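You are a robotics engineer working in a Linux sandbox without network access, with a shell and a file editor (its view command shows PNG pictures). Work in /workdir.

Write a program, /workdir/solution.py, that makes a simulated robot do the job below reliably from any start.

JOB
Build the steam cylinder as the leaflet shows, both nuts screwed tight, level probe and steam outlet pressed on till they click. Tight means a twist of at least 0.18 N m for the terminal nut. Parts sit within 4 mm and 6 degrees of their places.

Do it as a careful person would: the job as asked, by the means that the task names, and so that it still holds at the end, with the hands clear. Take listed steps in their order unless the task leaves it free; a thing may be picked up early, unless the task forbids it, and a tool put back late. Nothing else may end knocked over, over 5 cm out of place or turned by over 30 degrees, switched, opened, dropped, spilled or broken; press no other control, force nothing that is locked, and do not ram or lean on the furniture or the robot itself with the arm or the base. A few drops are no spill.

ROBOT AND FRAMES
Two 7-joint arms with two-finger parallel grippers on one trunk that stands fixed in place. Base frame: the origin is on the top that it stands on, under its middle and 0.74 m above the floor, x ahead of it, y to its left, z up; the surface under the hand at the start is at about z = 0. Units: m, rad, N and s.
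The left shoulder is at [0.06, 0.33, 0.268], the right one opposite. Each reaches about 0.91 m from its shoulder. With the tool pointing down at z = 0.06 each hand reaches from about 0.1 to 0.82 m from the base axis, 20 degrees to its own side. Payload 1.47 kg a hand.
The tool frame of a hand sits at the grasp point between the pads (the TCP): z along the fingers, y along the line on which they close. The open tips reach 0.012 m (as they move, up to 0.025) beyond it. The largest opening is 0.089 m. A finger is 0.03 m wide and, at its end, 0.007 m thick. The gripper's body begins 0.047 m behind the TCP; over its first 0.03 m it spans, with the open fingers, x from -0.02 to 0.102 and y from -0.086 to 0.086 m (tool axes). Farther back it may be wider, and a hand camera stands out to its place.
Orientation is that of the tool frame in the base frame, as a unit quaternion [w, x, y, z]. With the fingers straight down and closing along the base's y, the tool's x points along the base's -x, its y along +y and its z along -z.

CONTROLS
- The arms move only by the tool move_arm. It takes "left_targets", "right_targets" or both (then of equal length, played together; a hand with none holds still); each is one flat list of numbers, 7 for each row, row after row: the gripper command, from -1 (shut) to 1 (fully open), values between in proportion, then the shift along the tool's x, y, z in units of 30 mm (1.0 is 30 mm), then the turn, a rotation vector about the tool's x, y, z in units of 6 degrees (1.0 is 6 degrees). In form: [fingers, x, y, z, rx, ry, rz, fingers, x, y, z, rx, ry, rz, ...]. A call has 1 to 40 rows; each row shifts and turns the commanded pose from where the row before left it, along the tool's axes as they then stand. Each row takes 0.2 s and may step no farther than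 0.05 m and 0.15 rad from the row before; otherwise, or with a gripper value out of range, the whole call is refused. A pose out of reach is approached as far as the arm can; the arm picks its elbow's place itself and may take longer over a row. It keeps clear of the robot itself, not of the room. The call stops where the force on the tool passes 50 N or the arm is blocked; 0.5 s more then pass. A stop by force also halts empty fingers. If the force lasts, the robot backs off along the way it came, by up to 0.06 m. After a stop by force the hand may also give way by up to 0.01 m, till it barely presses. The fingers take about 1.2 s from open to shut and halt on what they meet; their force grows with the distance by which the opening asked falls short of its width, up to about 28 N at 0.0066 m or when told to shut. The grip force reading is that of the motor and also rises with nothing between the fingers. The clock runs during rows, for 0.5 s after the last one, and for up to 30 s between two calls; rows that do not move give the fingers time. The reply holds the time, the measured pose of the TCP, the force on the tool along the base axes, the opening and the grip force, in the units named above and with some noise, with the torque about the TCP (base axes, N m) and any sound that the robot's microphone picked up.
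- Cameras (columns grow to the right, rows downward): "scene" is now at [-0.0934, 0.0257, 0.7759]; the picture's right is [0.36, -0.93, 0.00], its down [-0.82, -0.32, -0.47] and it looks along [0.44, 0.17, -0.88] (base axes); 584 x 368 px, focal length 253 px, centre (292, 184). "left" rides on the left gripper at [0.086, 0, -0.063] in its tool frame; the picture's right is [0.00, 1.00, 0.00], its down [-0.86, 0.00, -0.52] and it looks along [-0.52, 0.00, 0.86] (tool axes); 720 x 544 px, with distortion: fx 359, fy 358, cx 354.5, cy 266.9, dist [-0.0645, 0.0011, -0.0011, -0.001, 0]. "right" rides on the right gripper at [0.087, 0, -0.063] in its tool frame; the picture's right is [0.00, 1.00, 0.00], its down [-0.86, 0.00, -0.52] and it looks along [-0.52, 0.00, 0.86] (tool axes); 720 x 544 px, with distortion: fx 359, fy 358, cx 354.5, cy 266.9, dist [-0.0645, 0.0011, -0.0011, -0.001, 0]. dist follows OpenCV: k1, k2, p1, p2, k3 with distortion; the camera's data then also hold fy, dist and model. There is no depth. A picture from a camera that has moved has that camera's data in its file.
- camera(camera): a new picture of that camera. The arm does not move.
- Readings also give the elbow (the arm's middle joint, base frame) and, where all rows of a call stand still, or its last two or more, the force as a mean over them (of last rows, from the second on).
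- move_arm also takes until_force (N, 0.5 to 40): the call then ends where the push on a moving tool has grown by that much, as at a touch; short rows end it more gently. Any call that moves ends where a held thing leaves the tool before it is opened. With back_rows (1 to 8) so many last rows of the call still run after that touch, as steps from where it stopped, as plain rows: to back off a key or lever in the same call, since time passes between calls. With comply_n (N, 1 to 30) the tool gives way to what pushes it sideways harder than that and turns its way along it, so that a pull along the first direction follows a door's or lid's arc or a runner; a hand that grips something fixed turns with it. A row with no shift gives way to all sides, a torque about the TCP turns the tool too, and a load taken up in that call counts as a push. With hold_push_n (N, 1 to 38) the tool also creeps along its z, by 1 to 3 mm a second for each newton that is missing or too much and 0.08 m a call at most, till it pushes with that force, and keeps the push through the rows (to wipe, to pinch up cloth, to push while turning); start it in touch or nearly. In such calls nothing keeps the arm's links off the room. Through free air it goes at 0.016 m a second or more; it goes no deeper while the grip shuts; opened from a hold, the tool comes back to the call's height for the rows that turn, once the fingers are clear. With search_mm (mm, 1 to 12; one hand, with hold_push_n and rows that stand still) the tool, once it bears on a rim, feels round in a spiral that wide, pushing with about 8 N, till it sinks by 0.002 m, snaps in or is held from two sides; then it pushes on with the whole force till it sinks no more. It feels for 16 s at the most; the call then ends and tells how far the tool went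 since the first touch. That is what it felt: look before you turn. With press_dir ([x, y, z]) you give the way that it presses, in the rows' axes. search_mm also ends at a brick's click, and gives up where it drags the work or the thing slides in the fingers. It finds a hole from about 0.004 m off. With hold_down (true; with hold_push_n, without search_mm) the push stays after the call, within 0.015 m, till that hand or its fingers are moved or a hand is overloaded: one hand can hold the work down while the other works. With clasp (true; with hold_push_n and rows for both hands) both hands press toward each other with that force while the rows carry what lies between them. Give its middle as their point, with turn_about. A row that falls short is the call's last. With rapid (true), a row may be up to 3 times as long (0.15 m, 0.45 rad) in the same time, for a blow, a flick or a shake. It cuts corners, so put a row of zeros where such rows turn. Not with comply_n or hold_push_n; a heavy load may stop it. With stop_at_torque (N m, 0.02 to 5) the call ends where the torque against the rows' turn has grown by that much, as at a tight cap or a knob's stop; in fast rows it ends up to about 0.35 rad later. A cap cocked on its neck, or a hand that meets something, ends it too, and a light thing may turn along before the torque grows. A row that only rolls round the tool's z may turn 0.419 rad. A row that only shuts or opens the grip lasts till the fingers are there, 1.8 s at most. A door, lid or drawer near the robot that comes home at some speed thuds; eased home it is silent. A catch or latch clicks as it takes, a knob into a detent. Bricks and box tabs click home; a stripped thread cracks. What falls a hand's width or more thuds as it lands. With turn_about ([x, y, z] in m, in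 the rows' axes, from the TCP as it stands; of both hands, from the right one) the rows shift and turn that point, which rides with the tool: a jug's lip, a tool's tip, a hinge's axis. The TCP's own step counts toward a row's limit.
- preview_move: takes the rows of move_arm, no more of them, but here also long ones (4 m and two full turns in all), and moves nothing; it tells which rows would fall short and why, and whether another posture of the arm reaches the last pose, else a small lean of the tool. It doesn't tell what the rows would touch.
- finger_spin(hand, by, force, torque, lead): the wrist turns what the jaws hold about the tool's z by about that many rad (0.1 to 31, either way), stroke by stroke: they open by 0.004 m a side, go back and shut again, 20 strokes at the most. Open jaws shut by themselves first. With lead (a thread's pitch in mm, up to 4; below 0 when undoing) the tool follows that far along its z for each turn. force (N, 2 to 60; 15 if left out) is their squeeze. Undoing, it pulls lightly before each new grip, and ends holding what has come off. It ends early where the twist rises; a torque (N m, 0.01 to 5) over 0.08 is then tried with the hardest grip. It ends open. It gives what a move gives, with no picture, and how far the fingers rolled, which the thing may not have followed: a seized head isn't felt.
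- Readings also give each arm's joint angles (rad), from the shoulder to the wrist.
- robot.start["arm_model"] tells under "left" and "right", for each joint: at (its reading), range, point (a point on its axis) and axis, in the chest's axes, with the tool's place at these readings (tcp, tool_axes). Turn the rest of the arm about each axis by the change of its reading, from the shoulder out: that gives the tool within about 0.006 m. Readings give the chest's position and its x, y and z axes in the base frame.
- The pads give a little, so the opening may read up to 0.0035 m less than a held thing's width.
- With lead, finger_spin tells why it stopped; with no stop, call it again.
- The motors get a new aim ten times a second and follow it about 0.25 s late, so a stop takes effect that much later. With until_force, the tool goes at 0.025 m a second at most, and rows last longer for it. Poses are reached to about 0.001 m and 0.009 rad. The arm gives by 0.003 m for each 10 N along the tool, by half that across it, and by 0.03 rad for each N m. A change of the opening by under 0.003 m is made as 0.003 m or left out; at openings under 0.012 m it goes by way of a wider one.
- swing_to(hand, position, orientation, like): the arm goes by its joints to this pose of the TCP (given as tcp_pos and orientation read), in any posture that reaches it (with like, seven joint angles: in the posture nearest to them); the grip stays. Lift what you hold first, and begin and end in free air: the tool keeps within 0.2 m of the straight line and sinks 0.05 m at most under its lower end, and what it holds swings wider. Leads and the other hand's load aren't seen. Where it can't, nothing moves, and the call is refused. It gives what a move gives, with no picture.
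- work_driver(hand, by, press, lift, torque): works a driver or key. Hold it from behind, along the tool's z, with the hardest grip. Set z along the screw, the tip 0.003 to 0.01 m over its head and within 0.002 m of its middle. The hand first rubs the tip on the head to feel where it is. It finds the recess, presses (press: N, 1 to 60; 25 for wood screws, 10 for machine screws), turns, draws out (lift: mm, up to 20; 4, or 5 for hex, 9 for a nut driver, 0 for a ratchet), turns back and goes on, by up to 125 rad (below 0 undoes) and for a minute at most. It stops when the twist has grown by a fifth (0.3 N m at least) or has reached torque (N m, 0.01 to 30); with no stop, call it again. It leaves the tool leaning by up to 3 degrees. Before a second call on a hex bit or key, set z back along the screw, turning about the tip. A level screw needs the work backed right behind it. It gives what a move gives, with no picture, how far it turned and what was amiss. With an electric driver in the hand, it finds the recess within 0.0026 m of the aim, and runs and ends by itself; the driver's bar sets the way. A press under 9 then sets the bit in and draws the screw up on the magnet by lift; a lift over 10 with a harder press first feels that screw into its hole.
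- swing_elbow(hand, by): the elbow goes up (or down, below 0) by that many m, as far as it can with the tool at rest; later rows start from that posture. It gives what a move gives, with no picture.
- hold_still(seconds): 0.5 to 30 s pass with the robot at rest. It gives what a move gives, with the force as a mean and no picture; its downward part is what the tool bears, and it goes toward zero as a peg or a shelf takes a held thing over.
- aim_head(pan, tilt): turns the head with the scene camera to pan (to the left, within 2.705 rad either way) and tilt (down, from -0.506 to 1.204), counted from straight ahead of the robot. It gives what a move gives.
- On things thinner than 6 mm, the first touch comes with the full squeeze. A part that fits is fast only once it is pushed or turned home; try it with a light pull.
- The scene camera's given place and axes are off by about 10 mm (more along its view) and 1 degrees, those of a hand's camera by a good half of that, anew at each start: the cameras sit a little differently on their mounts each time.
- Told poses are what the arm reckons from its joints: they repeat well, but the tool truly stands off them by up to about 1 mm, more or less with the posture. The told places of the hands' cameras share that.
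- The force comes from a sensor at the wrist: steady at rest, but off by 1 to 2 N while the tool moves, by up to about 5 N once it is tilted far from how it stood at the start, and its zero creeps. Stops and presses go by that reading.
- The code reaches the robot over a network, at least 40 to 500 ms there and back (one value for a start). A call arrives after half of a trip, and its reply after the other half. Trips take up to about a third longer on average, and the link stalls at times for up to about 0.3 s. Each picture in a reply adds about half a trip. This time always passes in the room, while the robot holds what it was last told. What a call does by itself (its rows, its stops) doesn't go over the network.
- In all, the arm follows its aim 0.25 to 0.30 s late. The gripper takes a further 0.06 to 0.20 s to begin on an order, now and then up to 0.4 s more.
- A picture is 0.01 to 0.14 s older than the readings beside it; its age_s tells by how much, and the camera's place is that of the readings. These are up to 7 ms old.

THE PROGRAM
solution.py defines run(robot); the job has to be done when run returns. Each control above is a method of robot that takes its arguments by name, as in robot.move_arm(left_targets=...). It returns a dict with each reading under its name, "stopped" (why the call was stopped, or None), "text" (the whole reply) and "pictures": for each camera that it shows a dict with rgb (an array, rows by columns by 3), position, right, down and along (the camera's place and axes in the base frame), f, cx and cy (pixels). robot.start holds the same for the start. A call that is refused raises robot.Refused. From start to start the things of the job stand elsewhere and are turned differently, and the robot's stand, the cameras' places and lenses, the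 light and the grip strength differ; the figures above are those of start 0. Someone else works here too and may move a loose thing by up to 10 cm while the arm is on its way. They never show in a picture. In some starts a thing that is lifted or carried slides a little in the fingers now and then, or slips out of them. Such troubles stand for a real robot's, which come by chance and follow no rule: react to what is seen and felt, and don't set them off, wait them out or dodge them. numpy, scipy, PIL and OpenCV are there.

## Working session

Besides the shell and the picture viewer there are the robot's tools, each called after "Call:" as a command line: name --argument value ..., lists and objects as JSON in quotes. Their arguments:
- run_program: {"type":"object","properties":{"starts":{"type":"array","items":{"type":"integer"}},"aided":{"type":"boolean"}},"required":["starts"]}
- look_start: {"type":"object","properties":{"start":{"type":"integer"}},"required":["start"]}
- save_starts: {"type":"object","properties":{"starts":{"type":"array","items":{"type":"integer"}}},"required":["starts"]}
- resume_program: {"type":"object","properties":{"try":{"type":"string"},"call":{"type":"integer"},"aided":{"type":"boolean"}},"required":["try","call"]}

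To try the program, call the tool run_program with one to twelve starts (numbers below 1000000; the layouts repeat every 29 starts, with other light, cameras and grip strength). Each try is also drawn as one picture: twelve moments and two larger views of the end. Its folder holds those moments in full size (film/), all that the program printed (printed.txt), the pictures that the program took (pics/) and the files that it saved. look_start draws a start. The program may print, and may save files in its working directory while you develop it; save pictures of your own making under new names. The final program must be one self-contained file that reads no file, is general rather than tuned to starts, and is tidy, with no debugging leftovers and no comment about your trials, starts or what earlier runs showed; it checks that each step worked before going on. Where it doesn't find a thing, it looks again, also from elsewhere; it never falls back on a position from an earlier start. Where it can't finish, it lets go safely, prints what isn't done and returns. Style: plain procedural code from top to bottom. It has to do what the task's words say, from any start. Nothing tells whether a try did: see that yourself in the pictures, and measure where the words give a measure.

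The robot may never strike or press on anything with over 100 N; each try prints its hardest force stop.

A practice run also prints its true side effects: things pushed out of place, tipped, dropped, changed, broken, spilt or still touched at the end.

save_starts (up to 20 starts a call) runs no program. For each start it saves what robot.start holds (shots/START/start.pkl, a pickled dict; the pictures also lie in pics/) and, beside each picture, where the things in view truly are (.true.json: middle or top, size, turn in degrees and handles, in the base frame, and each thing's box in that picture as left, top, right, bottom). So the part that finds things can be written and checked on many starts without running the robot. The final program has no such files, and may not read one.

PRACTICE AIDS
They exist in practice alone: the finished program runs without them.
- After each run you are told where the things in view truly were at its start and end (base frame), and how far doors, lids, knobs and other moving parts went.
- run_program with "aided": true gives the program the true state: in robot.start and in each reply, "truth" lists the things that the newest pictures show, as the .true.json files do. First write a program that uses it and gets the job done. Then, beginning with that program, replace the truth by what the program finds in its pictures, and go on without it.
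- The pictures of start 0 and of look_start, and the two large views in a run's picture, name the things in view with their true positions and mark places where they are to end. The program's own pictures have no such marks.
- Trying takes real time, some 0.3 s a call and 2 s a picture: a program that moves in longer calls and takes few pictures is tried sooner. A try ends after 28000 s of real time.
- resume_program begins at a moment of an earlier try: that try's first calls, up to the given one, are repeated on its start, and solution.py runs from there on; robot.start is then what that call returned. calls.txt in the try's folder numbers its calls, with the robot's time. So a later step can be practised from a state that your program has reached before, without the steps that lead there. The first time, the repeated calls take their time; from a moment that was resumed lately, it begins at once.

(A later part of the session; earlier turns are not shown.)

Call:
run_program --starts '[0,2,6,9,30,33,36,39,40,44,45,54]' --aided true

```text
start 0: the program ran to its end; ended at 510 s after 300 calls; force stops 0; side effects: steam gasket is still touched; picture: runs/032_start0/film.png
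truly, at the start (base frame, m): tall strainer middle [0.457, -0.158, 0.066], turned 125.0 degrees; electrode middle [0.43, 0.018, 0.092], turned -90.0 degrees; electrode middle [0.43, -0.047, 0.092], turned -90.0 degrees; spacer bar middle [0.225, 0.18, 0.027], turned -90.0 degrees; rim gasket middle [0.27, 0.37, 0.025], turned -90.0 degrees; cylinder lid middle [0.44, 0.37, 0.024], turned -90.0 degrees; sealing washer middle [0.32, 0.02, 0.024], turned -90.0 degrees; sealing washer middle [0.32, -0.04, 0.024], turned -90.0 degrees; terminal nut middle [0.197, 0.081, 0.019], turned -178.0 degrees; terminal nut middle [0.278, -0.028, 0.019], turned -131.0 degrees; level probe middle [0.197, -0.082, 0.02], turned 41.0 degrees; steam outlet middle [0.209, -0.143, 0.027], turned 124.0 degrees; cylinder shell middle [0.355, 0.18, 0.081], turned -90.0 degrees; cylinder kit board middle [0.355, 0.18, 0.024], turned -90.0 degrees; blue work t-shirt middle [0.358, -0.358, 0.048], its own corners (two of the hem, then the upper outer ends) [[0.349, -0.265, 0.009], [0.377, -0.369, 0.006], [0.228, -0.278, 0.016], [0.417, -0.289, 0.005]], the middle of its top edge [0.325, -0.467, 0.009], 12% lying open; cylinder leaflet middle [0.642, 0.385, 0.133], turned -90.0 degrees
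truly, at the end (base frame, m): tall strainer middle [0.355, 0.18, 0.078], turned 159.0 degrees; electrode middle [0.355, 0.23, 0.104], turned -90.0 degrees; electrode middle [0.355, 0.129, 0.104], turned -90.0 degrees; spacer bar middle [0.356, 0.18, 0.117], turned 90.0 degrees; rim gasket middle [0.271, 0.37, 0.025], turned -90.0 degrees; cylinder lid middle [0.44, 0.37, 0.024], turned -90.0 degrees; sealing washer middle [0.32, 0.02, 0.024], turned -90.0 degrees; sealing washer middle [0.32, -0.04, 0.024], turned -90.0 degrees; terminal nut middle [0.197, 0.081, 0.019], turned -178.0 degrees; terminal nut middle [0.278, -0.028, 0.019], turned -131.0 degrees; level probe middle [0.197, -0.082, 0.02], turned 41.0 degrees; steam outlet middle [0.209, -0.143, 0.027], turned 124.0 degrees; cylinder shell middle [0.355, 0.18, 0.081], turned -90.0 degrees; cylinder kit board middle [0.355, 0.18, 0.024], turned -90.0 degrees; red lead middle [0.381, 0.65, 0.003]; yellow lead middle [0.381, 0.698, 0.003]

start 2: the program ran to its end; ended at 466 s after 305 calls; force stops 0; side effects: steam gasket is still touched; picture: runs/032_start2/film.png
truly, at the start (base frame, m): tall strainer middle [0.397, -0.123, 0.066], turned -64.0 degrees; electrode middle [0.43, 0.018, 0.092], turned -90.0 degrees; electrode middle [0.43, -0.047, 0.092], turned -90.0 degrees; spacer bar middle [0.225, 0.18, 0.027], turned -90.0 degrees; rim gasket middle [0.27, 0.37, 0.025], turned -90.0 degrees; cylinder lid middle [0.44, 0.37, 0.024], turned -90.0 degrees; sealing washer middle [0.32, 0.02, 0.024], turned -90.0 degrees; sealing washer middle [0.32, -0.04, 0.024], turned -90.0 degrees; terminal nut middle [0.217, -0.179, 0.019], turned -109.0 degrees; terminal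 nut middle [0.187, 0.075, 0.019], turned -145.0 degrees; level probe middle [0.201, -0.062, 0.02], turned -38.0 degrees; steam outlet middle [0.224, -0.014, 0.027], turned -84.0 degrees; cylinder shell middle [0.355, 0.18, 0.081], turned -90.0 degrees; cylinder kit board middle [0.355, 0.18, 0.024], turned -90.0 degrees; cylinder leaflet middle [0.642, 0.383, 0.133], turned -89.0 degrees; blue work t-shirt middle [0.358, -0.358, 0.048], its own corners (two of the hem, then the upper outer ends) [[0.349, -0.265, 0.009], [0.377, -0.369, 0.006], [0.228, -0.278, 0.016], [0.417, -0.289, 0.005]], the middle of its top edge [0.325, -0.467, 0.009], 12% lying open
truly, at the end (base frame, m): tall strainer middle [0.355, 0.181, 0.078], turned -36.0 degrees; electrode middle [0.354, 0.131, 0.104], turned -90.0 degrees; electrode middle [0.355, 0.231, 0.104], turned -90.0 degrees; spacer bar middle [0.354, 0.182, 0.117], turned 90.0 degrees; rim gasket middle [0.27, 0.369, 0.025], turned -90.0 degrees; cylinder lid middle [0.44, 0.37, 0.024], turned -90.0 degrees; sealing washer middle [0.32, 0.02, 0.024], turned -90.0 degrees; sealing washer middle [0.32, -0.04, 0.024], turned -90.0 degrees; terminal nut middle [0.217, -0.179, 0.019], turned -109.0 degrees; terminal nut middle [0.187, 0.075, 0.019], turned -145.0 degrees; level probe middle [0.201, -0.062, 0.02], turned -38.0 degrees; steam outlet middle [0.224, -0.014, 0.027], turned -84.0 degrees; cylinder shell middle [0.355, 0.18, 0.081], turned -90.0 degrees; red lead middle [0.381, 0.65, 0.003]; cylinder kit board middle [0.355, 0.18, 0.024], turned -90.0 degrees; yellow lead middle [0.381, 0.698, 0.003]

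start 6: the program ran to its end; ended at 178 s after 108 calls; force stops 0; side effects: none; picture: runs/032_start6/film.png
truly, at the start (base frame, m): tall strainer middle [0.497, -0.056, 0.066], turned 8.0 degrees; electrode middle [0.43, 0.018, 0.092], turned -90.0 degrees; electrode middle [0.43, -0.047, 0.092], turned -90.0 degrees; spacer bar middle [0.225, 0.18, 0.027], turned -90.0 degrees; rim gasket middle [0.27, 0.37, 0.025], turned -90.0 degrees; cylinder lid middle [0.44, 0.37, 0.024], turned -90.0 degrees; sealing washer middle [0.32, 0.02, 0.024], turned -90.0 degrees; sealing washer middle [0.32, -0.04, 0.024], turned -90.0 degrees; terminal nut middle [0.34, -0.17, 0.019], turned 167.0 degrees; terminal nut middle [0.26, -0.117, 0.019], turned 177.0 degrees; level probe middle [0.216, -0.168, 0.02], turned -8.0 degrees; steam outlet middle [0.273, -0.2, 0.027], turned 177.0 degrees; cylinder shell middle [0.355, 0.18, 0.081], turned -90.0 degrees; cylinder kit board middle [0.355, 0.18, 0.024], turned -90.0 degrees; cylinder leaflet middle [0.638, 0.382, 0.133], turned -90.0 degrees; blue work t-shirt middle [0.358, -0.358, 0.048], its own corners (two of the hem, then the upper outer ends) [[0.349, -0.265, 0.009], [0.377, -0.368, 0.006], [0.228, -0.277, 0.016], [0.417, -0.289, 0.005]], the middle of its top edge [0.326, -0.467, 0.009], 12% lying open
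truly, at the end (base frame, m): tall strainer middle [0.355, 0.18, 0.078], turned 12.0 degrees; electrode middle [0.43, 0.018, 0.092], turned -90.0 degrees; electrode middle [0.43, -0.047, 0.092], turned -90.0 degrees; spacer bar middle [0.225, 0.18, 0.027], turned -90.0 degrees; rim gasket middle [0.27, 0.37, 0.025], turned -90.0 degrees; cylinder lid middle [0.44, 0.37, 0.024], turned -90.0 degrees; sealing washer middle [0.32, 0.02, 0.024], turned -90.0 degrees; sealing washer middle [0.32, -0.04, 0.024], turned -90.0 degrees; terminal nut middle [0.34, -0.17, 0.019], turned 167.0 degrees; terminal nut middle [0.26, -0.117, 0.019], turned 177.0 degrees; level probe middle [0.216, -0.168, 0.02], turned -8.0 degrees; steam outlet middle [0.273, -0.2, 0.027], turned 177.0 degrees; cylinder shell middle [0.355, 0.18, 0.081], turned -90.0 degrees; cylinder kit board middle [0.355, 0.18, 0.024], turned -90.0 degrees; red lead middle [0.381, 0.651, 0.003]; blue work t-shirt middle [0.358, -0.358, 0.048], its own corners (two of the hem, then the upper outer ends) [[0.349, -0.265, 0.009], [0.377, -0.368, 0.006], [0.228, -0.277, 0.016], [0.417, -0.289, 0.005]], the middle of its top edge [0.326, -0.467, 0.009], 12% lying open

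start 9: the program ran to its end; ended at 1010 s after 510 calls; force stops 0; side effects: none; picture: runs/032_start9/film.png
truly, at the start (base frame, m): tall strainer middle [0.431, -0.197, 0.066], turned -156.0 degrees; electrode middle [0.43, 0.018, 0.092], turned -90.0 degrees; electrode middle [0.43, -0.047, 0.092], turned -90.0 degrees; spacer bar middle [0.225, 0.18, 0.027], turned -90.0 degrees; rim gasket middle [0.27, 0.37, 0.025], turned -90.0 degrees; cylinder lid middle [0.44, 0.37, 0.024], turned -90.0 degrees; sealing washer middle [0.32, 0.02, 0.024], turned -90.0 degrees; sealing washer middle [0.32, -0.04, 0.024], turned -90.0 degrees; terminal nut middle [0.221, -0.114, 0.019], turned 11.0 degrees; terminal nut middle [0.258, -0.062, 0.019], turned 165.0 degrees; level probe middle [0.217, -0.157, 0.02], turned 55.0 degrees; steam outlet middle [0.328, -0.083, 0.027], turned -103.0 degrees; cylinder shell middle [0.355, 0.18, 0.081], turned -90.0 degrees; cylinder kit board middle [0.355, 0.18, 0.024], turned -90.0 degrees; blue work t-shirt middle [0.358, -0.358, 0.048], its own corners (two of the hem, then the upper outer ends) [[0.349, -0.265, 0.009], [0.377, -0.368, 0.006], [0.228, -0.277, 0.016], [0.417, -0.289, 0.005]], the middle of its top edge [0.326, -0.467, 0.009], 12% lying open; white laundry tote middle [0.335, -0.366, 0.038], turned -180.0 degrees
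truly, at the end (base frame, m): tall strainer middle [0.354, 0.18, 0.078], turned -105.0 degrees; electrode middle [0.355, 0.13, 0.104], turned -90.0 degrees; electrode middle [0.355, 0.23, 0.104], turned -90.0 degrees; spacer bar middle [0.354, 0.18, 0.117], turned 90.0 degrees; rim gasket middle [0.27, 0.37, 0.025], turned -90.0 degrees; cylinder lid middle [0.44, 0.37, 0.024], turned -90.0 degrees; sealing washer middle [0.32, 0.02, 0.024], turned -90.0 degrees; sealing washer middle [0.32, -0.04, 0.024], turned -90.0 degrees; terminal nut middle [0.221, -0.114, 0.019], turned 11.0 degrees; terminal nut middle [0.258, -0.062, 0.019], turned 165.0 degrees; level probe middle [0.217, -0.157, 0.02], turned 55.0 degrees; steam outlet middle [0.328, -0.083, 0.027], turned -103.0 degrees; cylinder shell middle [0.355, 0.18, 0.081], turned -90.0 degrees; cylinder kit board middle [0.355, 0.18, 0.024], turned -90.0 degrees; blue work t-shirt middle [0.358, -0.358, 0.048], its own corners (two of the hem, then the upper outer ends) [[0.349, -0.265, 0.009], [0.377, -0.368, 0.006], [0.228, -0.277, 0.016], [0.417, -0.289, 0.005]], the middle of its top edge [0.326, -0.467, 0.009], 12% lying open; white laundry tote middle [0.335, -0.366, 0.038], turned -180.0 degrees

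start 30: the program ran to its end; ended at 627 s after 415 calls; force stops 0; side effects: steam gasket is still touched; picture: runs/032_start30/film.png
truly, at the start (base frame, m): tall strainer middle [0.459, 0.012, 0.066], turned 2.0 degrees; electrode middle [0.43, -0.032, 0.092], turned -90.0 degrees; electrode middle [0.43, -0.097, 0.092], turned -90.0 degrees; spacer bar middle [0.225, 0.13, 0.027], turned -90.0 degrees; rim gasket middle [0.27, 0.32, 0.025], turned -90.0 degrees; cylinder lid middle [0.44, 0.32, 0.024], turned -90.0 degrees; sealing washer middle [0.32, -0.03, 0.024], turned -90.0 degrees; sealing washer middle [0.32, -0.09, 0.024], turned -90.0 degrees; terminal nut middle [0.286, -0.208, 0.019], turned -99.0 degrees; terminal nut middle [0.174, 0.098, 0.013], turned 75.0 degrees; level probe middle [0.291, -0.264, 0.02], turned 64.0 degrees; steam outlet middle [0.195, -0.13, 0.027], turned -143.0 degrees; cylinder shell middle [0.355, 0.13, 0.081], turned -90.0 degrees; cylinder kit board middle [0.355, 0.13, 0.024], turned -90.0 degrees; cylinder leaflet middle [0.637, 0.345, 0.133], turned -90.0 degrees; red lead middle [0.381, 0.6, 0.003]
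truly, at the end (base frame, m): tall strainer middle [0.356, 0.13, 0.078], turned 21.0 degrees; electrode middle [0.355, 0.179, 0.104], turned -90.0 degrees; electrode middle [0.355, 0.079, 0.104], turned -90.0 degrees; spacer bar middle [0.356, 0.129, 0.117], turned 90.0 degrees; rim gasket middle [0.27, 0.32, 0.025], turned -90.0 degrees; cylinder lid middle [0.44, 0.32, 0.024], turned -90.0 degrees; sealing washer middle [0.32, -0.03, 0.024], turned -90.0 degrees; sealing washer middle [0.32, -0.09, 0.024], turned -90.0 degrees; terminal nut middle [0.286, -0.208, 0.019], turned -99.0 degrees; terminal nut middle [0.174, 0.098, 0.013], turned 75.0 degrees; level probe middle [0.291, -0.264, 0.02], turned 64.0 degrees; steam outlet middle [0.195, -0.13, 0.027], turned -143.0 degrees; cylinder shell middle [0.355, 0.13, 0.081], turned -90.0 degrees; cylinder kit board middle [0.355, 0.13, 0.024], turned -90.0 degrees; red lead middle [0.381, 0.6, 0.003]; red plug middle [0.224, 0.588, 0.007], turned -90.0 degrees

start 33: the program ran to its end; ended at 852 s after 519 calls; force stops 0; side effects: none; picture: runs/032_start33/film.png
truly, at the start (base frame, m): tall strainer middle [0.5, -0.022, 0.066], turned -155.0 degrees; electrode middle [0.43, 0.068, 0.092], turned -90.0 degrees; electrode middle [0.43, 0.003, 0.092], turned -90.0 degrees; spacer bar middle [0.225, 0.23, 0.027], turned -90.0 degrees; rim gasket middle [0.27, 0.42, 0.025], turned -90.0 degrees; cylinder lid middle [0.44, 0.42, 0.024], turned -90.0 degrees; sealing washer middle [0.32, 0.07, 0.024], turned -90.0 degrees; sealing washer middle [0.32, 0.01, 0.024], turned -90.0 degrees; terminal nut middle [0.212, 0.108, 0.019], turned -131.0 degrees; terminal nut middle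 [0.157, 0.004, 0.007], turned -44.0 degrees; level probe middle [0.295, -0.097, 0.02], turned 86.0 degrees; steam outlet middle [0.198, -0.057, 0.027], turned 62.0 degrees; cylinder shell middle [0.355, 0.23, 0.081], turned -90.0 degrees; cylinder leaflet middle [0.644, 0.403, 0.133], turned -89.0 degrees; cylinder kit board middle [0.355, 0.23, 0.024], turned -90.0 degrees
truly, at the end (base frame, m): tall strainer middle [0.355, 0.23, 0.078], turned -129.0 degrees; electrode middle [0.355, 0.282, 0.104], turned -90.0 degrees; electrode middle [0.355, 0.179, 0.104], turned -90.0 degrees; spacer bar middle [0.395, 0.221, 0.084], turned 111.0 degrees; rim gasket middle [0.27, 0.42, 0.025], turned -90.0 degrees; cylinder lid middle [0.44, 0.42, 0.024], turned -90.0 degrees; sealing washer middle [0.32, 0.07, 0.024], turned -90.0 degrees; sealing washer middle [0.32, 0.01, 0.024], turned -90.0 degrees; terminal nut middle [0.212, 0.108, 0.019], turned -131.0 degrees; terminal nut middle [0.157, 0.004, 0.007], turned -44.0 degrees; level probe middle [0.295, -0.097, 0.02], turned 86.0 degrees; steam outlet middle [0.198, -0.057, 0.027], turned 62.0 degrees; cylinder shell middle [0.355, 0.23, 0.081], turned -90.0 degrees; cylinder kit board middle [0.355, 0.23, 0.024], turned -90.0 degrees; cylinder leaflet middle [0.644, 0.403, 0.133], turned -89.0 degrees; blue work t-shirt middle [0.358, -0.308, 0.048], its own corners (two of the hem, then the upper outer ends) [[0.349, -0.215, 0.009], [0.377, -0.319, 0.006], [0.228, -0.228, 0.016], [0.417, -0.239, 0.005]], the middle of its top edge [0.325, -0.417, 0.009], 12% lying open

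start 36: the program ran to its end; ended at 337 s after 181 calls; force stops 0; side effects: none; picture: runs/032_start36/film.png
truly, at the start (base frame, m): tall strainer middle [0.581, 0.075, 0.015], turned -89.0 degrees; electrode middle [0.43, 0.018, 0.092], turned -90.0 degrees; electrode middle [0.43, -0.047, 0.092], turned -90.0 degrees; spacer bar middle [0.225, 0.18, 0.027], turned -90.0 degrees; rim gasket middle [0.27, 0.37, 0.025], turned -90.0 degrees; cylinder lid middle [0.44, 0.37, 0.024], turned -90.0 degrees; sealing washer middle [0.32, 0.02, 0.024], turned -90.0 degrees; sealing washer middle [0.32, -0.04, 0.024], turned -90.0 degrees; terminal nut middle [0.222, -0.161, 0.019], turned -97.0 degrees; terminal nut middle [0.283, -0.173, 0.019], turned -112.0 degrees; level probe middle [0.337, -0.078, 0.02], turned -61.0 degrees; steam outlet middle [0.225, 0.017, 0.027], turned -81.0 degrees; cylinder shell middle [0.355, 0.18, 0.081], turned -90.0 degrees; cylinder kit board middle [0.355, 0.18, 0.024], turned -90.0 degrees; cylinder leaflet middle [0.641, 0.367, 0.133], turned -91.0 degrees; blue work t-shirt middle [0.358, -0.358, 0.048], its own corners (two of the hem, then the upper outer ends) [[0.349, -0.265, 0.009], [0.377, -0.368, 0.006], [0.228, -0.277, 0.016], [0.417, -0.289, 0.005]], the middle of its top edge [0.326, -0.467, 0.009], 12% lying open
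truly, at the end (base frame, m): tall strainer middle [0.581, 0.102, 0.015], turned 90.0 degrees; electrode middle [0.43, 0.018, 0.092], turned -90.0 degrees; electrode middle [0.43, -0.047, 0.092], turned -90.0 degrees; spacer bar middle [0.225, 0.18, 0.027], turned -90.0 degrees; rim gasket middle [0.27, 0.37, 0.025], turned -90.0 degrees; cylinder lid middle [0.44, 0.37, 0.024], turned -90.0 degrees; sealing washer middle [0.32, 0.02, 0.024], turned -90.0 degrees; sealing washer middle [0.32, -0.04, 0.024], turned -90.0 degrees; terminal nut middle [0.222, -0.161, 0.019], turned -97.0 degrees; terminal nut middle [0.283, -0.173, 0.019], turned -112.0 degrees; level probe middle [0.337, -0.078, 0.02], turned -61.0 degrees; steam outlet middle [0.225, 0.017, 0.027], turned -81.0 degrees; cylinder shell middle [0.355, 0.18, 0.081], turned -90.0 degrees; cylinder leaflet middle [0.641, 0.367, 0.133], turned -91.0 degrees; cylinder kit board middle [0.355, 0.18, 0.024], turned -90.0 degrees; blue work t-shirt middle [0.358, -0.358, 0.048], its own corners (two of the hem, then the upper outer ends) [[0.349, -0.265, 0.009], [0.377, -0.368, 0.006], [0.228, -0.277, 0.016], [0.417, -0.289, 0.005]], the middle of its top edge [0.326, -0.467, 0.009], 12% lying open

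start 39: the program ran to its end; ended at 636 s after 372 calls; force stops 0; side effects: none; picture: runs/032_start39/film.png
truly, at the start (base frame, m): tall strainer middle [0.499, -0.017, 0.066], turned -151.0 degrees; electrode middle [0.43, -0.082, 0.092], turned -90.0 degrees; electrode middle [0.43, -0.147, 0.092], turned -90.0 degrees; spacer bar middle [0.225, 0.08, 0.027], turned -90.0 degrees; rim gasket middle [0.27, 0.27, 0.025], turned -90.0 degrees; cylinder lid middle [0.44, 0.27, 0.024], turned -90.0 degrees; sealing washer middle [0.32, -0.08, 0.024], turned -90.0 degrees; sealing washer middle [0.32, -0.14, 0.024], turned -90.0 degrees; terminal nut middle [0.279, -0.235, 0.019], turned -163.0 degrees; terminal nut middle [0.307, -0.037, 0.019], turned -61.0 degrees; level probe middle [0.217, -0.294, 0.02], turned -2.0 degrees; steam outlet middle [0.132, -0.134, 0.015], turned -177.0 degrees; cylinder shell middle [0.355, 0.08, 0.081], turned -90.0 degrees; cylinder kit board middle [0.355, 0.08, 0.024], turned -90.0 degrees; blue work t-shirt middle [0.358, -0.458, 0.048], its own corners (two of the hem, then the upper outer ends) [[0.349, -0.365, 0.009], [0.377, -0.468, 0.006], [0.228, -0.377, 0.016], [0.417, -0.389, 0.005]], the middle of its top edge [0.326, -0.567, 0.009], 12% lying open; white laundry tote middle [0.335, -0.466, 0.038], turned -180.0 degrees
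truly, at the end (base frame, m): tall strainer middle [0.355, 0.08, 0.078], turned -123.0 degrees; electrode middle [0.355, 0.128, 0.104], turned -90.0 degrees; electrode middle [0.355, 0.032, 0.104], turned -90.0 degrees; spacer bar middle [0.378, 0.083, 0.13], turned 92.0 degrees; rim gasket middle [0.27, 0.27, 0.025], turned -90.0 degrees; cylinder lid middle [0.44, 0.27, 0.024], turned -90.0 degrees; sealing washer middle [0.32, -0.08, 0.024], turned -90.0 degrees; sealing washer middle [0.32, -0.14, 0.024], turned -90.0 degrees; terminal nut middle [0.279, -0.235, 0.019], turned -163.0 degrees; terminal nut middle [0.307, -0.037, 0.019], turned -61.0 degrees; level probe middle [0.217, -0.294, 0.02], turned -2.0 degrees; steam outlet middle [0.132, -0.134, 0.015], turned -177.0 degrees; cylinder shell middle [0.355, 0.08, 0.081], turned -90.0 degrees; cylinder kit board middle [0.355, 0.08, 0.024], turned -90.0 degrees; blue work t-shirt middle [0.358, -0.458, 0.048], its own corners (two of the hem, then the upper outer ends) [[0.349, -0.365, 0.009], [0.377, -0.468, 0.006], [0.228, -0.377, 0.016], [0.417, -0.389, 0.005]], the middle of its top edge [0.326, -0.567, 0.009], 12% lying open; white laundry tote middle [0.335, -0.466, 0.038], turned -180.0 degrees

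start 40: the program ran to its end; ended at 413 s after 285 calls; force stops 0; side effects: steam gasket is still touched; picture: runs/032_start40/film.png
truly, at the start (base frame, m): tall strainer middle [0.52, -0.15, 0.066], turned -167.0 degrees; electrode middle [0.43, -0.082, 0.092], turned -90.0 degrees; electrode middle [0.43, -0.147, 0.092], turned -90.0 degrees; spacer bar middle [0.225, 0.08, 0.027], turned -90.0 degrees; rim gasket middle [0.27, 0.27, 0.025], turned -90.0 degrees; cylinder lid middle [0.44, 0.27, 0.024], turned -90.0 degrees; sealing washer middle [0.32, -0.08, 0.024], turned -90.0 degrees; sealing washer middle [0.32, -0.14, 0.024], turned -90.0 degrees; terminal nut middle [0.177, -0.273, 0.012], turned -62.0 degrees; terminal nut middle [0.207, -0.063, 0.019], turned -117.0 degrees; level probe middle [0.254, -0.308, 0.02], turned 15.0 degrees; steam outlet middle [0.245, -0.247, 0.027], turned 143.0 degrees; cylinder shell middle [0.355, 0.08, 0.081], turned -90.0 degrees; blue work t-shirt middle [0.358, -0.458, 0.048], its own corners (two of the hem, then the upper outer ends) [[0.349, -0.365, 0.009], [0.377, -0.468, 0.006], [0.228, -0.377, 0.016], [0.417, -0.389, 0.005]], the middle of its top edge [0.326, -0.567, 0.009], 12% lying open; cylinder kit board middle [0.355, 0.08, 0.024], turned -90.0 degrees; white laundry tote middle [0.335, -0.466, 0.038], turned -180.0 degrees
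truly, at the end (base frame, m): tall strainer middle [0.355, 0.08, 0.078], turned -129.0 degrees; electrode middle [0.355, 0.03, 0.104], turned -90.0 degrees; electrode middle [0.355, 0.131, 0.104], turned -90.0 degrees; spacer bar middle [0.356, 0.081, 0.117], turned 90.0 degrees; rim gasket middle [0.27, 0.269, 0.025], turned -89.0 degrees; cylinder lid middle [0.44, 0.27, 0.024], turned -90.0 degrees; sealing washer middle [0.32, -0.08, 0.024], turned -90.0 degrees; sealing washer middle [0.32, -0.14, 0.024], turned -90.0 degrees; terminal nut middle [0.177, -0.273, 0.012], turned -62.0 degrees; terminal nut middle [0.207, -0.063, 0.019], turned -117.0 degrees; level probe middle [0.254, -0.308, 0.02], turned 15.0 degrees; steam outlet middle [0.245, -0.247, 0.027], turned 143.0 degrees; cylinder shell middle [0.355, 0.08, 0.081], turned -90.0 degrees; cylinder kit board middle [0.355, 0.08, 0.024], turned -90.0 degrees; red lead middle [0.381, 0.551, 0.003]; red plug middle [0.224, 0.538, 0.007], turned -90.0 degrees

start 44: the program ran to its end; ended at 1118 s after 613 calls; force stops 0; side effects: none; picture: runs/032_start44/film.png
truly, at the start (base frame, m): tall strainer middle [0.347, -0.231, 0.066], turned 146.0 degrees; electrode middle [0.43, -0.032, 0.092], turned -90.0 degrees; electrode middle [0.43, -0.097, 0.092], turned -90.0 degrees; spacer bar middle [0.225, 0.13, 0.027], turned -90.0 degrees; rim gasket middle [0.27, 0.32, 0.025], turned -90.0 degrees; cylinder lid middle [0.44, 0.32, 0.024], turned -90.0 degrees; sealing washer middle [0.32, -0.03, 0.024], turned -90.0 degrees; sealing washer middle [0.32, -0.09, 0.024], turned -90.0 degrees; terminal nut middle [0.277, -0.068, 0.019], turned -54.0 degrees; terminal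 nut middle [0.208, 0.038, 0.019], turned -113.0 degrees; level probe middle [0.22, -0.067, 0.02], turned 47.0 degrees; steam outlet middle [0.179, -0.157, 0.022], turned -105.0 degrees; cylinder shell middle [0.355, 0.13, 0.081], turned -90.0 degrees; cylinder kit board middle [0.355, 0.13, 0.024], turned -90.0 degrees; blue work t-shirt middle [0.358, -0.408, 0.048], its own corners (two of the hem, then the upper outer ends) [[0.349, -0.315, 0.009], [0.377, -0.418, 0.006], [0.228, -0.327, 0.016], [0.417, -0.339, 0.005]], the middle of its top edge [0.326, -0.517, 0.009], 12% lying open; cylinder leaflet middle [0.639, 0.275, 0.133], turned -90.0 degrees
truly, at the end (base frame, m): tall strainer middle [0.355, 0.13, 0.078], turned -179.0 degrees; electrode middle [0.355, 0.078, 0.104], turned -90.0 degrees; electrode middle [0.355, 0.178, 0.104], turned -90.0 degrees; spacer bar middle [0.355, 0.128, 0.117], turned 90.0 degrees; rim gasket middle [0.361, 0.068, 0.116], turned 12.0 degrees; cylinder lid middle [0.44, 0.32, 0.024], turned -90.0 degrees; sealing washer middle [0.32, -0.03, 0.024], turned -90.0 degrees; sealing washer middle [0.32, -0.09, 0.024], turned -90.0 degrees; terminal nut middle [0.277, -0.068, 0.019], turned -54.0 degrees; terminal nut middle [0.208, 0.038, 0.019], turned -113.0 degrees; level probe middle [0.22, -0.067, 0.02], turned 47.0 degrees; steam outlet middle [0.179, -0.157, 0.022], turned -105.0 degrees; cylinder shell middle [0.355, 0.13, 0.081], turned -90.0 degrees; cylinder kit board middle [0.355, 0.13, 0.024], turned -90.0 degrees; blue work t-shirt middle [0.358, -0.408, 0.048], its own corners (two of the hem, then the upper outer ends) [[0.349, -0.315, 0.009], [0.377, -0.418, 0.006], [0.228, -0.327, 0.016], [0.417, -0.339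, 0.005]], the middle of its top edge [0.326, -0.517, 0.009], 12% lying open; white laundry tote middle [0.335, -0.416, 0.038], turned -180.0 degrees

start 45: the program ran to its end; ended at 573 s after 376 calls; force stops 0; side effects: none; picture: runs/032_start45/film.png
truly, at the start (base frame, m): tall strainer middle [0.465, -0.207, 0.066], turned 148.0 degrees; electrode middle [0.43, -0.032, 0.092], turned -90.0 degrees; electrode middle [0.43, -0.097, 0.092], turned -90.0 degrees; spacer bar middle [0.225, 0.13, 0.027], turned -90.0 degrees; rim gasket middle [0.27, 0.32, 0.025], turned -90.0 degrees; cylinder lid middle [0.44, 0.32, 0.024], turned -90.0 degrees; sealing washer middle [0.32, -0.03, 0.024], turned -90.0 degrees; sealing washer middle [0.32, -0.09, 0.024], turned -90.0 degrees; terminal nut middle [0.293, 0.019, 0.019], turned -169.0 degrees; terminal nut middle [0.296, -0.222, 0.019], turned 105.0 degrees; level probe middle [0.181, -0.085, 0.014], turned -125.0 degrees; steam outlet middle [0.118, -0.053, 0.015], turned 81.0 degrees; cylinder shell middle [0.355, 0.13, 0.081], turned -90.0 degrees; cylinder kit board middle [0.355, 0.13, 0.024], turned -90.0 degrees; blue work t-shirt middle [0.358, -0.408, 0.048], its own corners (two of the hem, then the upper outer ends) [[0.349, -0.315, 0.009], [0.377, -0.418, 0.006], [0.228, -0.327, 0.016], [0.417, -0.339, 0.005]], the middle of its top edge [0.326, -0.517, 0.009], 12% lying open; white laundry tote middle [0.335, -0.416, 0.038], turned -180.0 degrees
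truly, at the end (base frame, m): tall strainer middle [0.355, 0.13, 0.078], turned 145.0 degrees; electrode middle [0.433, -0.034, 0.092], turned -90.0 degrees; electrode middle [0.43, -0.097, 0.092], turned -90.0 degrees; spacer bar middle [0.225, 0.13, 0.027], turned -90.0 degrees; rim gasket middle [0.27, 0.32, 0.025], turned -90.0 degrees; cylinder lid middle [0.44, 0.32, 0.024], turned -90.0 degrees; sealing washer middle [0.213, 0.057, 0.015], turned -71.0 degrees; sealing washer middle [0.32, -0.09, 0.024], turned -90.0 degrees; terminal nut middle [0.289, 0.025, 0.019], turned -179.0 degrees; terminal nut middle [0.296, -0.222, 0.019], turned 105.0 degrees; level probe middle [0.181, -0.085, 0.014], turned -125.0 degrees; steam outlet middle [0.118, -0.053, 0.015], turned 81.0 degrees; cylinder shell middle [0.355, 0.13, 0.081], turned -90.0 degrees; cylinder kit board middle [0.355, 0.13, 0.024], turned -90.0 degrees; blue work t-shirt middle [0.358, -0.408, 0.048], its own corners (two of the hem, then the upper outer ends) [[0.349, -0.315, 0.009], [0.377, -0.418, 0.006], [0.228, -0.327, 0.016], [0.417, -0.339, 0.005]], the middle of its top edge [0.326, -0.517, 0.009], 12% lying open; white laundry tote middle [0.335, -0.416, 0.038], turned -180.0 degrees

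start 54: the program ran to its end; ended at 397 s after 269 calls; force stops 0; side effects: none; picture: runs/032_start54/film.png
truly, at the start (base frame, m): tall strainer middle [0.473, -0.093, 0.066], turned -70.0 degrees; electrode middle [0.43, 0.018, 0.092], turned -90.0 degrees; electrode middle [0.43, -0.047, 0.092], turned -90.0 degrees; spacer bar middle [0.225, 0.18, 0.027], turned -90.0 degrees; rim gasket middle [0.27, 0.37, 0.025], turned -90.0 degrees; cylinder lid middle [0.449, 0.392, 0.024], turned -179.0 degrees; sealing washer middle [0.32, 0.02, 0.024], turned -90.0 degrees; sealing washer middle [0.32, -0.04, 0.024], turned -90.0 degrees; terminal nut middle [0.176, -0.115, 0.013], turned 94.0 degrees; terminal nut middle [0.249, -0.09, 0.019], turned -73.0 degrees; level probe middle [0.211, -0.032, 0.02], turned 0.0 degrees; steam outlet middle [0.26, 0.051, 0.027], turned -124.0 degrees; cylinder shell middle [0.355, 0.18, 0.081], turned -90.0 degrees; cylinder kit board middle [0.355, 0.18, 0.024], turned -90.0 degrees; cylinder leaflet middle [0.637, 0.395, 0.133], turned -90.0 degrees; blue work t-shirt middle [0.358, -0.358, 0.048], its own corners (two of the hem, then the upper outer ends) [[0.349, -0.265, 0.009], [0.377, -0.368, 0.006], [0.228, -0.277, 0.016], [0.417, -0.289, 0.005]], the middle of its top edge [0.326, -0.467, 0.009], 12% lying open
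truly, at the end (base frame, m): tall strainer middle [0.355, 0.181, 0.078], turned -21.0 degrees; electrode middle [0.355, 0.131, 0.104], turned -90.0 degrees; electrode middle [0.355, 0.231, 0.104], turned -90.0 degrees; spacer bar middle [0.355, 0.181, 0.117], turned 90.0 degrees; rim gasket middle [0.27, 0.37, 0.025], turned -90.0 degrees; cylinder lid middle [0.449, 0.392, 0.024], turned -179.0 degrees; sealing washer middle [0.32, 0.02, 0.024], turned -90.0 degrees; sealing washer middle [0.32, -0.04, 0.024], turned -90.0 degrees; terminal nut middle [0.176, -0.115, 0.013], turned 94.0 degrees; terminal nut middle [0.249, -0.09, 0.019], turned -73.0 degrees; level probe middle [0.211, -0.032, 0.02], turned 0.0 degrees; steam outlet middle [0.26, 0.051, 0.027], turned -124.0 degrees; cylinder shell middle [0.355, 0.18, 0.081], turned -90.0 degrees; cylinder kit board middle [0.355, 0.18, 0.024], turned -90.0 degrees; blue work t-shirt middle [0.358, -0.358, 0.048], its own corners (two of the hem, then the upper outer ends) [[0.349, -0.265, 0.009], [0.377, -0.368, 0.006], [0.228, -0.277, 0.016], [0.417, -0.289, 0.005]], the middle of its top edge [0.326, -0.467, 0.009], 12% lying open; white laundry tote middle [0.335, -0.366, 0.038], turned -180.0 degrees
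```

```bash
cd /workdir; for d in runs/032_*; do echo "== $d"; grep -h "TARGET\|INJECT\|RESULT\|PRINT\|Error" $d/log.txt | cut -c1-170; done
```

```text
== runs/032_start0
TARGET gasket
 161.2   24 #67 RESULT strainer ok 0
 223.1   25 #96 RESULT electrode ok 0
 290.7   27 #126 RESULT electrode ok 0
 369.9   30 #159 PRINT the bar is no longer where it was
 487.5   44 #210 RESULT bar ok 1
    try: do_step(i,k>0); log(now(),'RESULT',step[0],'ok',k); break
== runs/032_start2
TARGET gasket
 135.6   20 #66 RESULT strainer ok 0
 203.6   22 #100 RESULT electrode ok 0
 264.9   25 #129 RESULT electrode ok 0
 337.6   29 #165 PRINT the bar has slipped
 446.0   43 #217 RESULT bar ok 1
    try: do_step(i,k>0); log(now(),'RESULT',step[0],'ok',k); break
== runs/032_start30
TARGET gasket
 176.0   26 #86 RESULT strainer ok 0
 242.2   30 #118 RESULT electrode ok 0
 306.3   33 #147 RESULT electrode ok 0
 349.1   35 #166 PRINT the bar has slipped
 445.1   53 #211 PRINT the right hand was stopped: stopped in row 6 (right hand): the held thing left the tool; the commanded pose is now the measured one
 609.0   71 #293 RESULT bar ok 2
    try: do_step(i,k>0); log(now(),'RESULT',step[0],'ok',k); break
== runs/032_start33
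TARGET bar
 143.0   23 #67 RESULT strainer ok 0
 197.5   25 #94 RESULT electrode ok 0
 254.8   26 #123 RESULT electrode ok 0
 299.9   28 #140 PRINT the left hand was stopped: stopped in row 8 (left hand): the held thing left the tool; the commanded pose is now the measured one
 374.1   41 #175   INJECT bar [25.7, -104.6, 264.9]
 376.6   41 #177 PRINT injected
 531.4   58 #251   INJECT bar [-0.0, -0.1, 232.3]
 534.1   58 #253 PRINT injected
 659.8   77 #312   INJECT bar [3.2, -30.2, 264.9]
 663.3   77 #314 PRINT injected
 722.5  101 #341 PRINT no way was found to grip the bar
 790.0  119 #365 PRINT no way was found to grip the bar
 851.9  136 #389 PRINT no way was found to grip the bar
 851.9  136 #389 RESULT bar FAILED [([0.395, 0.221, 0.084], 67, 111.0)]
== runs/032_start36
TARGET gasket
 150.6   27 #63 PRINT the strainer has slipped
 230.0   75 #98 PRINT no way was found to grip the strainer
 336.6  124 #135 PRINT no way was found to grip the strainer
 336.6  124 #135 RESULT strainer FAILED [([0.581, 0.102, 0.015], 90, 90.0)]
== runs/032_start39
TARGET bar
 134.1   23 #64 RESULT strainer ok 0
 199.5   24 #96 RESULT electrode ok 0
 264.6   26 #128 RESULT electrode ok 0
 299.5   29 #144 PRINT the bar has slipped
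 394.3   42 #186 PRINT the right hand was stopped: stopped in row 7 (right hand): the held thing left the tool; the commanded pose is now the measured one
 468.6   53 #221   INJECT bar [1.5, -5.8, 264.7]
 471.9   53 #223 PRINT injected
 518.1   77 #246 PRINT no way was found to grip the bar
 576.9  100 #266 PRINT no way was found to grip the bar
 636.0  126 #286 PRINT no way was found to grip the bar
 636.0  126 #286 RESULT bar FAILED [([0.378, 0.083, 0.13], 158, 92.0)]
== runs/032_start40
TARGET gasket
 149.6   21 #76 RESULT strainer ok 0
 212.3   23 #108 RESULT electrode ok 0
 276.7   25 #140 RESULT electrode ok 0
 397.1   30 #200 RESULT bar ok 0
    try: do_step(i,k>0); log(now(),'RESULT',step[0],'ok',k); break
== runs/032_start44
TARGET gasket
 163.7   20 #70 RESULT strainer ok 0
 237.8   22 #100 RESULT electrode ok 0
 309.7   23 #132 RESULT electrode ok 0
 357.3   26 #150 PRINT the right hand was stopped: stopped (right hand): the held thing left the tool; the commanded pose is now the measured one
 475.0   38 #201 RESULT bar ok 1
 506.3   39 #214 PRINT the left hand was stopped: stopped in row 6 (left hand): the held thing left the tool; the commanded pose is now the measured one
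 643.4   57 #273   INJECT gasket [23.1, -55.7, 261.9]
 646.1   57 #275 PRINT injected
 797.7   94 #341 PRINT the gasket was not found
 966.8  130 #409 PRINT the gasket was not found
1117.4  162 #471 PRINT the gasket was not found
1117.4  162 #471 RESULT gasket FAILED [([0.361, 0.068, 0.116], 79, 12.0)]
== runs/032_start45
TARGET strainer
 126.6   21 #62   INJECT strainer [27.8, -85.2, 304.0]
 129.8   21 #64 PRINT injected
 419.8   55 #204   INJECT strainer [0.0, -0.0, 122.0]
 422.6   55 #206 PRINT injected
 573.2   75 #286 RESULT strainer ok 2
== runs/032_start54
TARGET bar
 144.9   21 #74 RESULT strainer ok 0
 212.4   22 #107 RESULT electrode ok 0
 271.7   26 #135 RESULT electrode ok 0
 350.0   29 #174   INJECT bar [0.0, -0.0, 247.8]
 352.4   29 #176 PRINT injected
 397.1   38 #200 RESULT bar ok 1
== runs/032_start6
TARGET strainer
 113.4   19 #51   INJECT strainer [0.0, 0.0, 272.7]
 116.7   19 #53 PRINT injected
 177.5   29 #83 RESULT strainer ok 1
== runs/032_start9
TARGET bar
 119.7   18 #48 PRINT the strainer has slipped
 249.7   32 #99 RESULT strainer ok 1
 333.7   34 #133 RESULT electrode ok 0
 401.6   35 #159 RESULT electrode ok 0
 458.5   38 #179 PRINT the right hand was stopped: stopped in row 8 (right hand): the held thing left the tool; the commanded pose is now the measured one
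 548.2   48 #214   INJECT bar [15.9, -64.5, 265.1]
 552.3   48 #216 PRINT injected
 651.1   59 #250 PRINT the left hand was stopped: stopped (left hand): the held thing left the tool; the commanded pose is now the measured one
 755.0   70 #289   INJECT bar [88.7, -47.1, 264.9]
 758.1   70 #291 PRINT injected
 874.6   82 #339   INJECT bar [0.0, -0.0, 216.3]
 877.7   82 #341 PRINT injected
1008.8   91 #395 RESULT bar ok 5
```

```bash
cd /workdir && tail -22 runs/032_start0/log.txt | cut -c1-200; echo; grep -A22 "STEP 3" runs/032_start2/log.txt | cut -c1-220 | head -40
```

```text
 496.9   44 #215   identify v56,57 0.65 gasket [269.8, 370.7, 24.9] t0.1 h0 ERR [-0.2, 0.7, -0.1] true t0 y-90
 496.9   44 #215   grasp left y-231 l0 [325.0, 416.0, 48.3] w 0.008400000000000001 open 0.0224 pad [0.0, 0.0, 23.6]
 504.6   45 #218   follow v58 0.68 d [-0.5, 0.0, 0.0] gasket [269.4, 370.7, 24.6] t0.1 h0 ERR [-0.6, 0.7, -0.4] true t0 y-90
Traceback (most recent call last):
  File "/workdir/devinj.py", line 24, in run
    try: do_step(i,k>0); log(now(),'RESULT',step[0],'ok',k); break
         ~~~~~~~^^^^^^^
  File "/workdir/devk.py", line 18, in g
    r=f(*a,**k)
  File "/workdir/src/j_build.py", line 193, in do_step
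    bring_to_seat(step)
    ~~~~~~~~~~~~~^^^^^^
  File "/workdir/src/j_build.py", line 171, in bring_to_seat
    insert(hand, step)
    ~~~~~~^^^^^^^^^^^^
  File "/workdir/src/j_build.py", line 63, in insert
    view, tool = present(hand, seat, next(gates(step))[2] - seat["pose"][2, 3] + HOVER.get(step[0], 0.022))
                 ~~~~~~~^^^^^^^^^^^^^^^^^^^^^^^^^^^^^^^^^^^^^^^^^^^^^^^^^^^^^^^^^^^^^^^^^^^^^^^^^^^^^^^^^^^
  File "/workdir/devinj.py", line 9, in present
    tool=next(placements(g,goal,obstacles())); top=next(tops(hand,tool,riding(hand))); park(other_hand(hand)); lift_clear(hand)
StopIteration


 264.9   25 #129 STEP 3 bar
 278.9   26 #136   identify v33,34 0.61 bar [224.5, 179.2, 27.7] t0.0 h-0 ERR [-0.5, -0.8, 0.7] true t0 y-90
 278.9   27 #136   grasp right y-90 l-30 [224.4, 122.3, 47.2] w 0.026 open 0.0400 pad [0.0, 0.0, 19.8]
 295.2   27 #143   follow v35 0.60 d [-0.9, 0.2, 0.0] bar [223.6, 179.4, 27.0] t0.0 h-0 ERR [-1.4, -0.6, 0.0] true t0 y-90
 300.1   27 #145   lay down at [443.6, -179.5, 12.0] t0
 311.0   28 #150   grip v36 0.38 d [1.1, 1.9, -1.9] [-0.2, 0.0, 0.3] w 0.0259 bar [441.5, -179.9, 54.9] t0.3 h-0 ERR [-1.5, 1.1, 1.9] true t0 y90 PRIOR  [0.6, 0.6, -0.4] 
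 327.5   29 #159   identify v37,38 0.70 bar [444.3, -180.3, 18.3] t0.0 h-0 ERR [-1.7, 0.7, 1.3] true t0 y90
 327.5   29 #159   grasp right y-90 l0 [444.3, -180.3, 38.3] w 0.026 open 0.0400 pad [0.0, 0.0, 21.3]
 331.0   29 #162   follow v39 0.45 d [-0.2, -1.0, 0.0] bar [444.1, -181.3, 17.0] t0.0 h-0 ERR [-1.9, -0.3, 0.0] true t0 y90
 337.6   29 #165   DROP bar 1.8 s after pick at [444.1, -181.3, 38.3] now [444.5, -181.9, 65.5] move_arm False
 337.6   29 #165 PRINT the bar has slipped
 337.6   29 #165 STEP 3 bar
 350.4   29 #173   review v40,41 [354.6, 179.1, -0.2] 0.2 p[0.0, 0.4] c[0.4, 48.9] s[0.6, 48.1] c[0.1, -51.1] s[0.3, -51.4] [[0.355, 0.18, 0.081]]
 350.4   30 #173   seated v40,41 0.03 None
 386.0   36 #188   identify v46,47 0.64 bar [442.6, -180.8, 17.8] t0.0 h0 ERR [-1.4, 0.2, 0.8] true t0 y90
 386.0   41 #188 stock 9 of 9 l[440, 370] t0 g[270, 370] t0 b[443, -181] t0 o[229, -13] t101 p[211, -49] t90 w[319, -40] t0 w[319, 20] t0 n[186, 75] t0 n[216, -179] t0
 398.6   42 #192   identify v48,49 0.65 bar [442.9, -180.7, 17.9] t0.0 h0 ERR [-1.1, 0.3, 0.9] true t0 y90
 398.6   42 #192   grasp right y-90 l0 [442.9, -180.7, 38.3] w 0.026 open 0.0400 pad [0.0, 0.0, 21.3]
 402.2   42 #195   follow v50 0.42 d [-0.2, -0.5, 0.0] bar [442.7, -181.2, 17.0] t0.0 h0 ERR [-1.3, -0.2, 0.0] true t0 y90
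 417.9   42 #203   grip v51 0.49 d [-0.0, -1.3, -1.5] [-0.1, -0.0, -0.0] w 0.0259 bar [352.8, 179.3, 212.4] t0.1 h-180 ERR [-1.2, 0.3, 1.4] true t0 y90 PRIOR  [0.1, -0.3, -0.1] 
 417.9   42 #203   review v51 [353.5, 180.0, 0.4] -0.1 p[-2.1, 1.5] c[0.2, 49.1] s[0.3, 48.6] c[0.0, -51.4] s[0.2, -51.5] [[0.355, 0.18, 0.081]]
 423.4   42 #205   sink True dz -2.4 F [0.4, 0.4, -0.4]
 425.7   42 #207   sink True dz -2.5 F [-0.1, 0.2, -0.5]
 429.0   42 #209   sink True dz 0.7 F [0.8, -0.7, 4.8]
 446.0   43 #217   review v52,53 [354.5, 179.3, -0.1] -0.9 p[-2.1, 1.5] c[0.2, 49.1] s[0.3, 48.6] c[0.0, -51.4] s[0.2, -51.5] [[0.355, 0.18, 0.081]]
 446.0   43 #217   seated v52,53 0.62 dz 0.4 bar [353.0, 180.8, 117.4] t1.8 h-0 ERR [-1.0, -1.2, 0.4] true t0 y90
 446.0   43 #217 RESULT bar ok 1
 446.0   43 #217 STEP 4 gasket
 454.2   43 #222   identify v54,55 0.72 gasket [269.5, 369.2, 24.5] t0.1 h0 ERR [-0.5, -0.8, -0.5] true t0 y-90
 454.2   44 #222   grasp left y-225 l0 [319.6, 420.0, 48.3] w 0.008400000000000001 open 0.0224 pad [0.0, 0.0, 23.6]
 461.2   44 #225   follow v56 0.76 d [-0.7, 0.1, 0.0] gasket [268.8, 369.3, 24.6] t0.1 h0 ERR [-1.2, -0.7, -0.4] true t0 y-90
Traceback (most recent call last):
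  File "/workdir/devinj.py", line 24, in run
    try: do_step(i,k>0); log(now(),'RESULT',step[0],'ok',k); break
```

```bash
cd /workdir && for d in runs/032_*; do echo "== $d"; grep -h "DROP" $d/log.txt | cut -c1-170; done; diff -r src src_031 | head -150
```

```text
== runs/032_start0
== runs/032_start2
 337.6   29 #165   DROP bar 1.8 s after pick at [444.1, -181.3, 38.3] now [444.5, -181.9, 65.5] move_arm False
== runs/032_start30
 349.1   35 #166   DROP bar 3.1 s after pick at [225.7, 76.9, 48.0] now [225.5, 76.7, 114.4] move_arm False
 445.1   53 #211   DROP bar 6.3 s after pick at [227.0, 72.4, 47.2] now [226.6, 72.4, 286.6] move_arm True
== runs/032_start33
 299.9   28 #140   DROP bar 12.9 s after pick at [225.9, 173.6, 47.2] now [444.4, -74.6, 72.8] move_arm False
== runs/032_start36
 150.6   27 #63   DROP strainer 1.5 s after pick at [633.5, 72.7, 30.6] now [633.7, 71.4, 53.0] move_arm False
== runs/032_start39
 299.5   29 #144   DROP bar 2.0 s after pick at [225.5, 22.4, 47.2] now [225.6, 22.1, 77.2] move_arm False
 394.3   42 #186   DROP bar 11.4 s after pick at [226.1, 21.8, 47.2] now [445.1, -222.2, 119.9] move_arm True
== runs/032_start40
== runs/032_start44
 357.3   26 #150   DROP bar 11.3 s after pick at [225.5, 73.8, 47.2] now [446.7, -169.9, 289.4] swing_to True
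 506.3   39 #214   DROP gasket 5.0 s after pick at [327.9, 278.3, 48.3] now [328.2, 278.5, 246.5] move_arm False
== runs/032_start45
== runs/032_start54
== runs/032_start6
== runs/032_start9
 119.7   18 #48   DROP strainer 2.0 s after pick at [431.2, -197.9, 125.9] now [431.1, -198.5, 152.8] move_arm False
 458.5   38 #179   DROP bar 13.5 s after pick at [224.9, 122.1, 47.2] now [447.1, -123.8, 86.4] move_arm True
 651.1   59 #250   DROP bar 13.9 s after pick at [563.1, 72.7, 30.3] now [451.2, 108.9, 291.5] swing_to True
diff -r src/a_head.py src_031/a_head.py
14d13
< from scipy.spatial import KDTree
diff -r src/f_find.py src_031/f_find.py
200,223d199
< def coloured_room(views, kind):
<     """The points over and round the board at which most of the views see the kind's colour."""
<     points = apply(SCENE["board"], np.mgrid[-0.25:0.3:0.004, -0.445:0.445:0.004, 0:0.26:0.004].reshape(3, -1).T)
<     votes = sum(coloured(view, kind, project(view, points)) for view in views)
<     points, votes = points[votes >= 3], votes[votes >= 3]
<     return points[votes > 0.7 * sum(in_sight(view, points, [(BUILT, SCENE["shell"])]) for view in views)]
< 
< 
< def askew(views, kind):
<     """Fits for a part that hangs or leans, from those of many random poses that best fill the room of its colour."""
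<     cloud, core, others = coloured_room(views, kind), surface(SOLIDS[kind][:1], 0.02), bodies()
<     if len(cloud) < 20:
<         return []
<     turns = Rotation.random(80000, RANDOM).as_matrix()
<     turns = turns[turns[:, 2, 2] > -0.2]
<     places = RANDOM.choice(cloud, len(turns)) - (turns @ RANDOM.choice(core, len(turns))[..., None])[..., 0]
<     gaps, _ = KDTree(cloud).query(core @ turns.swapaxes(1, 2) + places[:, None], distance_upper_bound=0.02)
<     fits = []
<     for k in np.argsort(np.minimum(gaps, 0.02).sum(axis=1))[:5]:
<         pose = shaken(views, kind, shift(*places[k]) @ turn(turn_vector(turns[k])), others)
<         fits.append(by_colour(views, kind, refine(views, SOLIDS[kind], pose, TIPPED, others), others))
<     return ranked(fits)[:2]
< 
< 
232,233d207
<     if kind in ("strainer", "bar", "gasket"):
<         yield from askew(views, kind)
diff -r src/g_plan.py src_031/g_plan.py
20,21c20
<     "probe": [site(46, 16, 8), site(18, 4.8, 6, 3, least=2), site(9, 4.8, 6, 4, least=2),
<               site(28, 55.8, 6, 4, turned=ENDWAYS)],
---
>     "probe": [site(46, 16, 8), site(18, 4.8, 6, 3), site(28, 55.8, 6, 4, turned=ENDWAYS)],
31d29
< RAILS = (-0.085, 0.19, 0.022)  # the gasket's holder
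100,102c98,100
< def is_possible(hand, tool, points):
<     """Whether the arm can take this pose, with the points that ride on it well away from the other arm's shoulder."""
<     from_shoulder = apply(tool, points) - ROBOT["arms"][other_hand(hand)]["point"][0]
---
> def is_possible(hand, tool):
>     """Whether the arm can take this pose, well away from the other arm's shoulder."""
>     from_shoulder = apply(tool, hand_shape(0.018)["points"]) - ROBOT["arms"][other_hand(hand)]["point"][0]
110,111c108
<         top = shift(*aside) @ raised(tool, points, TRAVEL_LEVEL)
<         if is_possible(hand, top, points):
---
>         if is_possible(hand, top := shift(*aside) @ raised(tool, points, TRAVEL_LEVEL)):
118c115
<             or not all(is_possible(hand, pose, points) for pose in (tool, raised(shift(z=0.09) @ tool, points, OVER_STUDS + 0.025)))
---
>             or not all(is_possible(hand, pose) for pose in (tool, raised(shift(z=0.09) @ tool, points, OVER_STUDS + 0.025)))
224,225c221,222
<     for spot, angle in product([(x, y, BOARD_TOP) for x, y in SPOTS] + [RAILS] * (kind == "gasket"), headings):
<         pose = resting(kind, apply(SCENE["board"], spot), spot[2], part_tilt, angle)
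---
>     for spot, angle in product(SPOTS, headings):
>         pose = resting(kind, apply(SCENE["board"], [*spot, 0]), BOARD_TOP, part_tilt, angle)
diff -r src/h_move.py src_031/h_move.py
82,85c82,85
<     """Swings to goal; where that is refused, by way of a pose halfway there. True if the hand is there."""
<     half = shift(*(goal - AIM[hand])[:3, 3] / 2)
<     stops = [raised(pose, riding(hand), TRAVEL_LEVEL) for pose in (inverse(half) @ goal, half @ AIM[hand])]
<     arrived = swing(hand, goal) or any(swing(hand, stop) and swing(hand, goal) for stop in stops)
---
>     """Swings to goal, in two legs if it is too far for one. True if the hand is there."""
>     back = (AIM[hand] - goal)[:3, 3]
>     halfway = raised(shift(*(back / 2)) @ goal, riding(hand), TRAVEL_LEVEL)
>     arrived = swing(hand, goal) or (np.linalg.norm(back) > 0.4 and swing(hand, halfway) and swing(hand, goal))
175,176c175
<         if views and (hand != views[0]["hand"] or tool[:3, 1] @ views[0]["tool"][:3, 1] > 0.2
<                       or np.linalg.norm(apply(tool - views[0]["tool"], CAMERA)[:2]) < 0.08):
---
>         if views and (hand != views[0]["hand"] or tool[:3, 1] @ views[0]["tool"][:3, 1] > 0.2):
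217c216
<     """Finds where these parts lie, looking again from elsewhere, and into the shell, for any that is missing."""
---
>     """Finds where these parts lie, looking again from elsewhere for any that is missing."""
219,223c218,219
<     for attempt, viewpoint in enumerate(OVERVIEWS):
<         if attempt or not views:
<             views = [view for hand in HANDS for view in overview(hand, *viewpoint)]
<         if attempt:
<             views += views_round_shell(HANDS[attempt % 2])
---
>     for viewpoint in OVERVIEWS:
>         views = views or [view for hand in HANDS for view in overview(hand, *viewpoint)]
228a225
>         views = None
```

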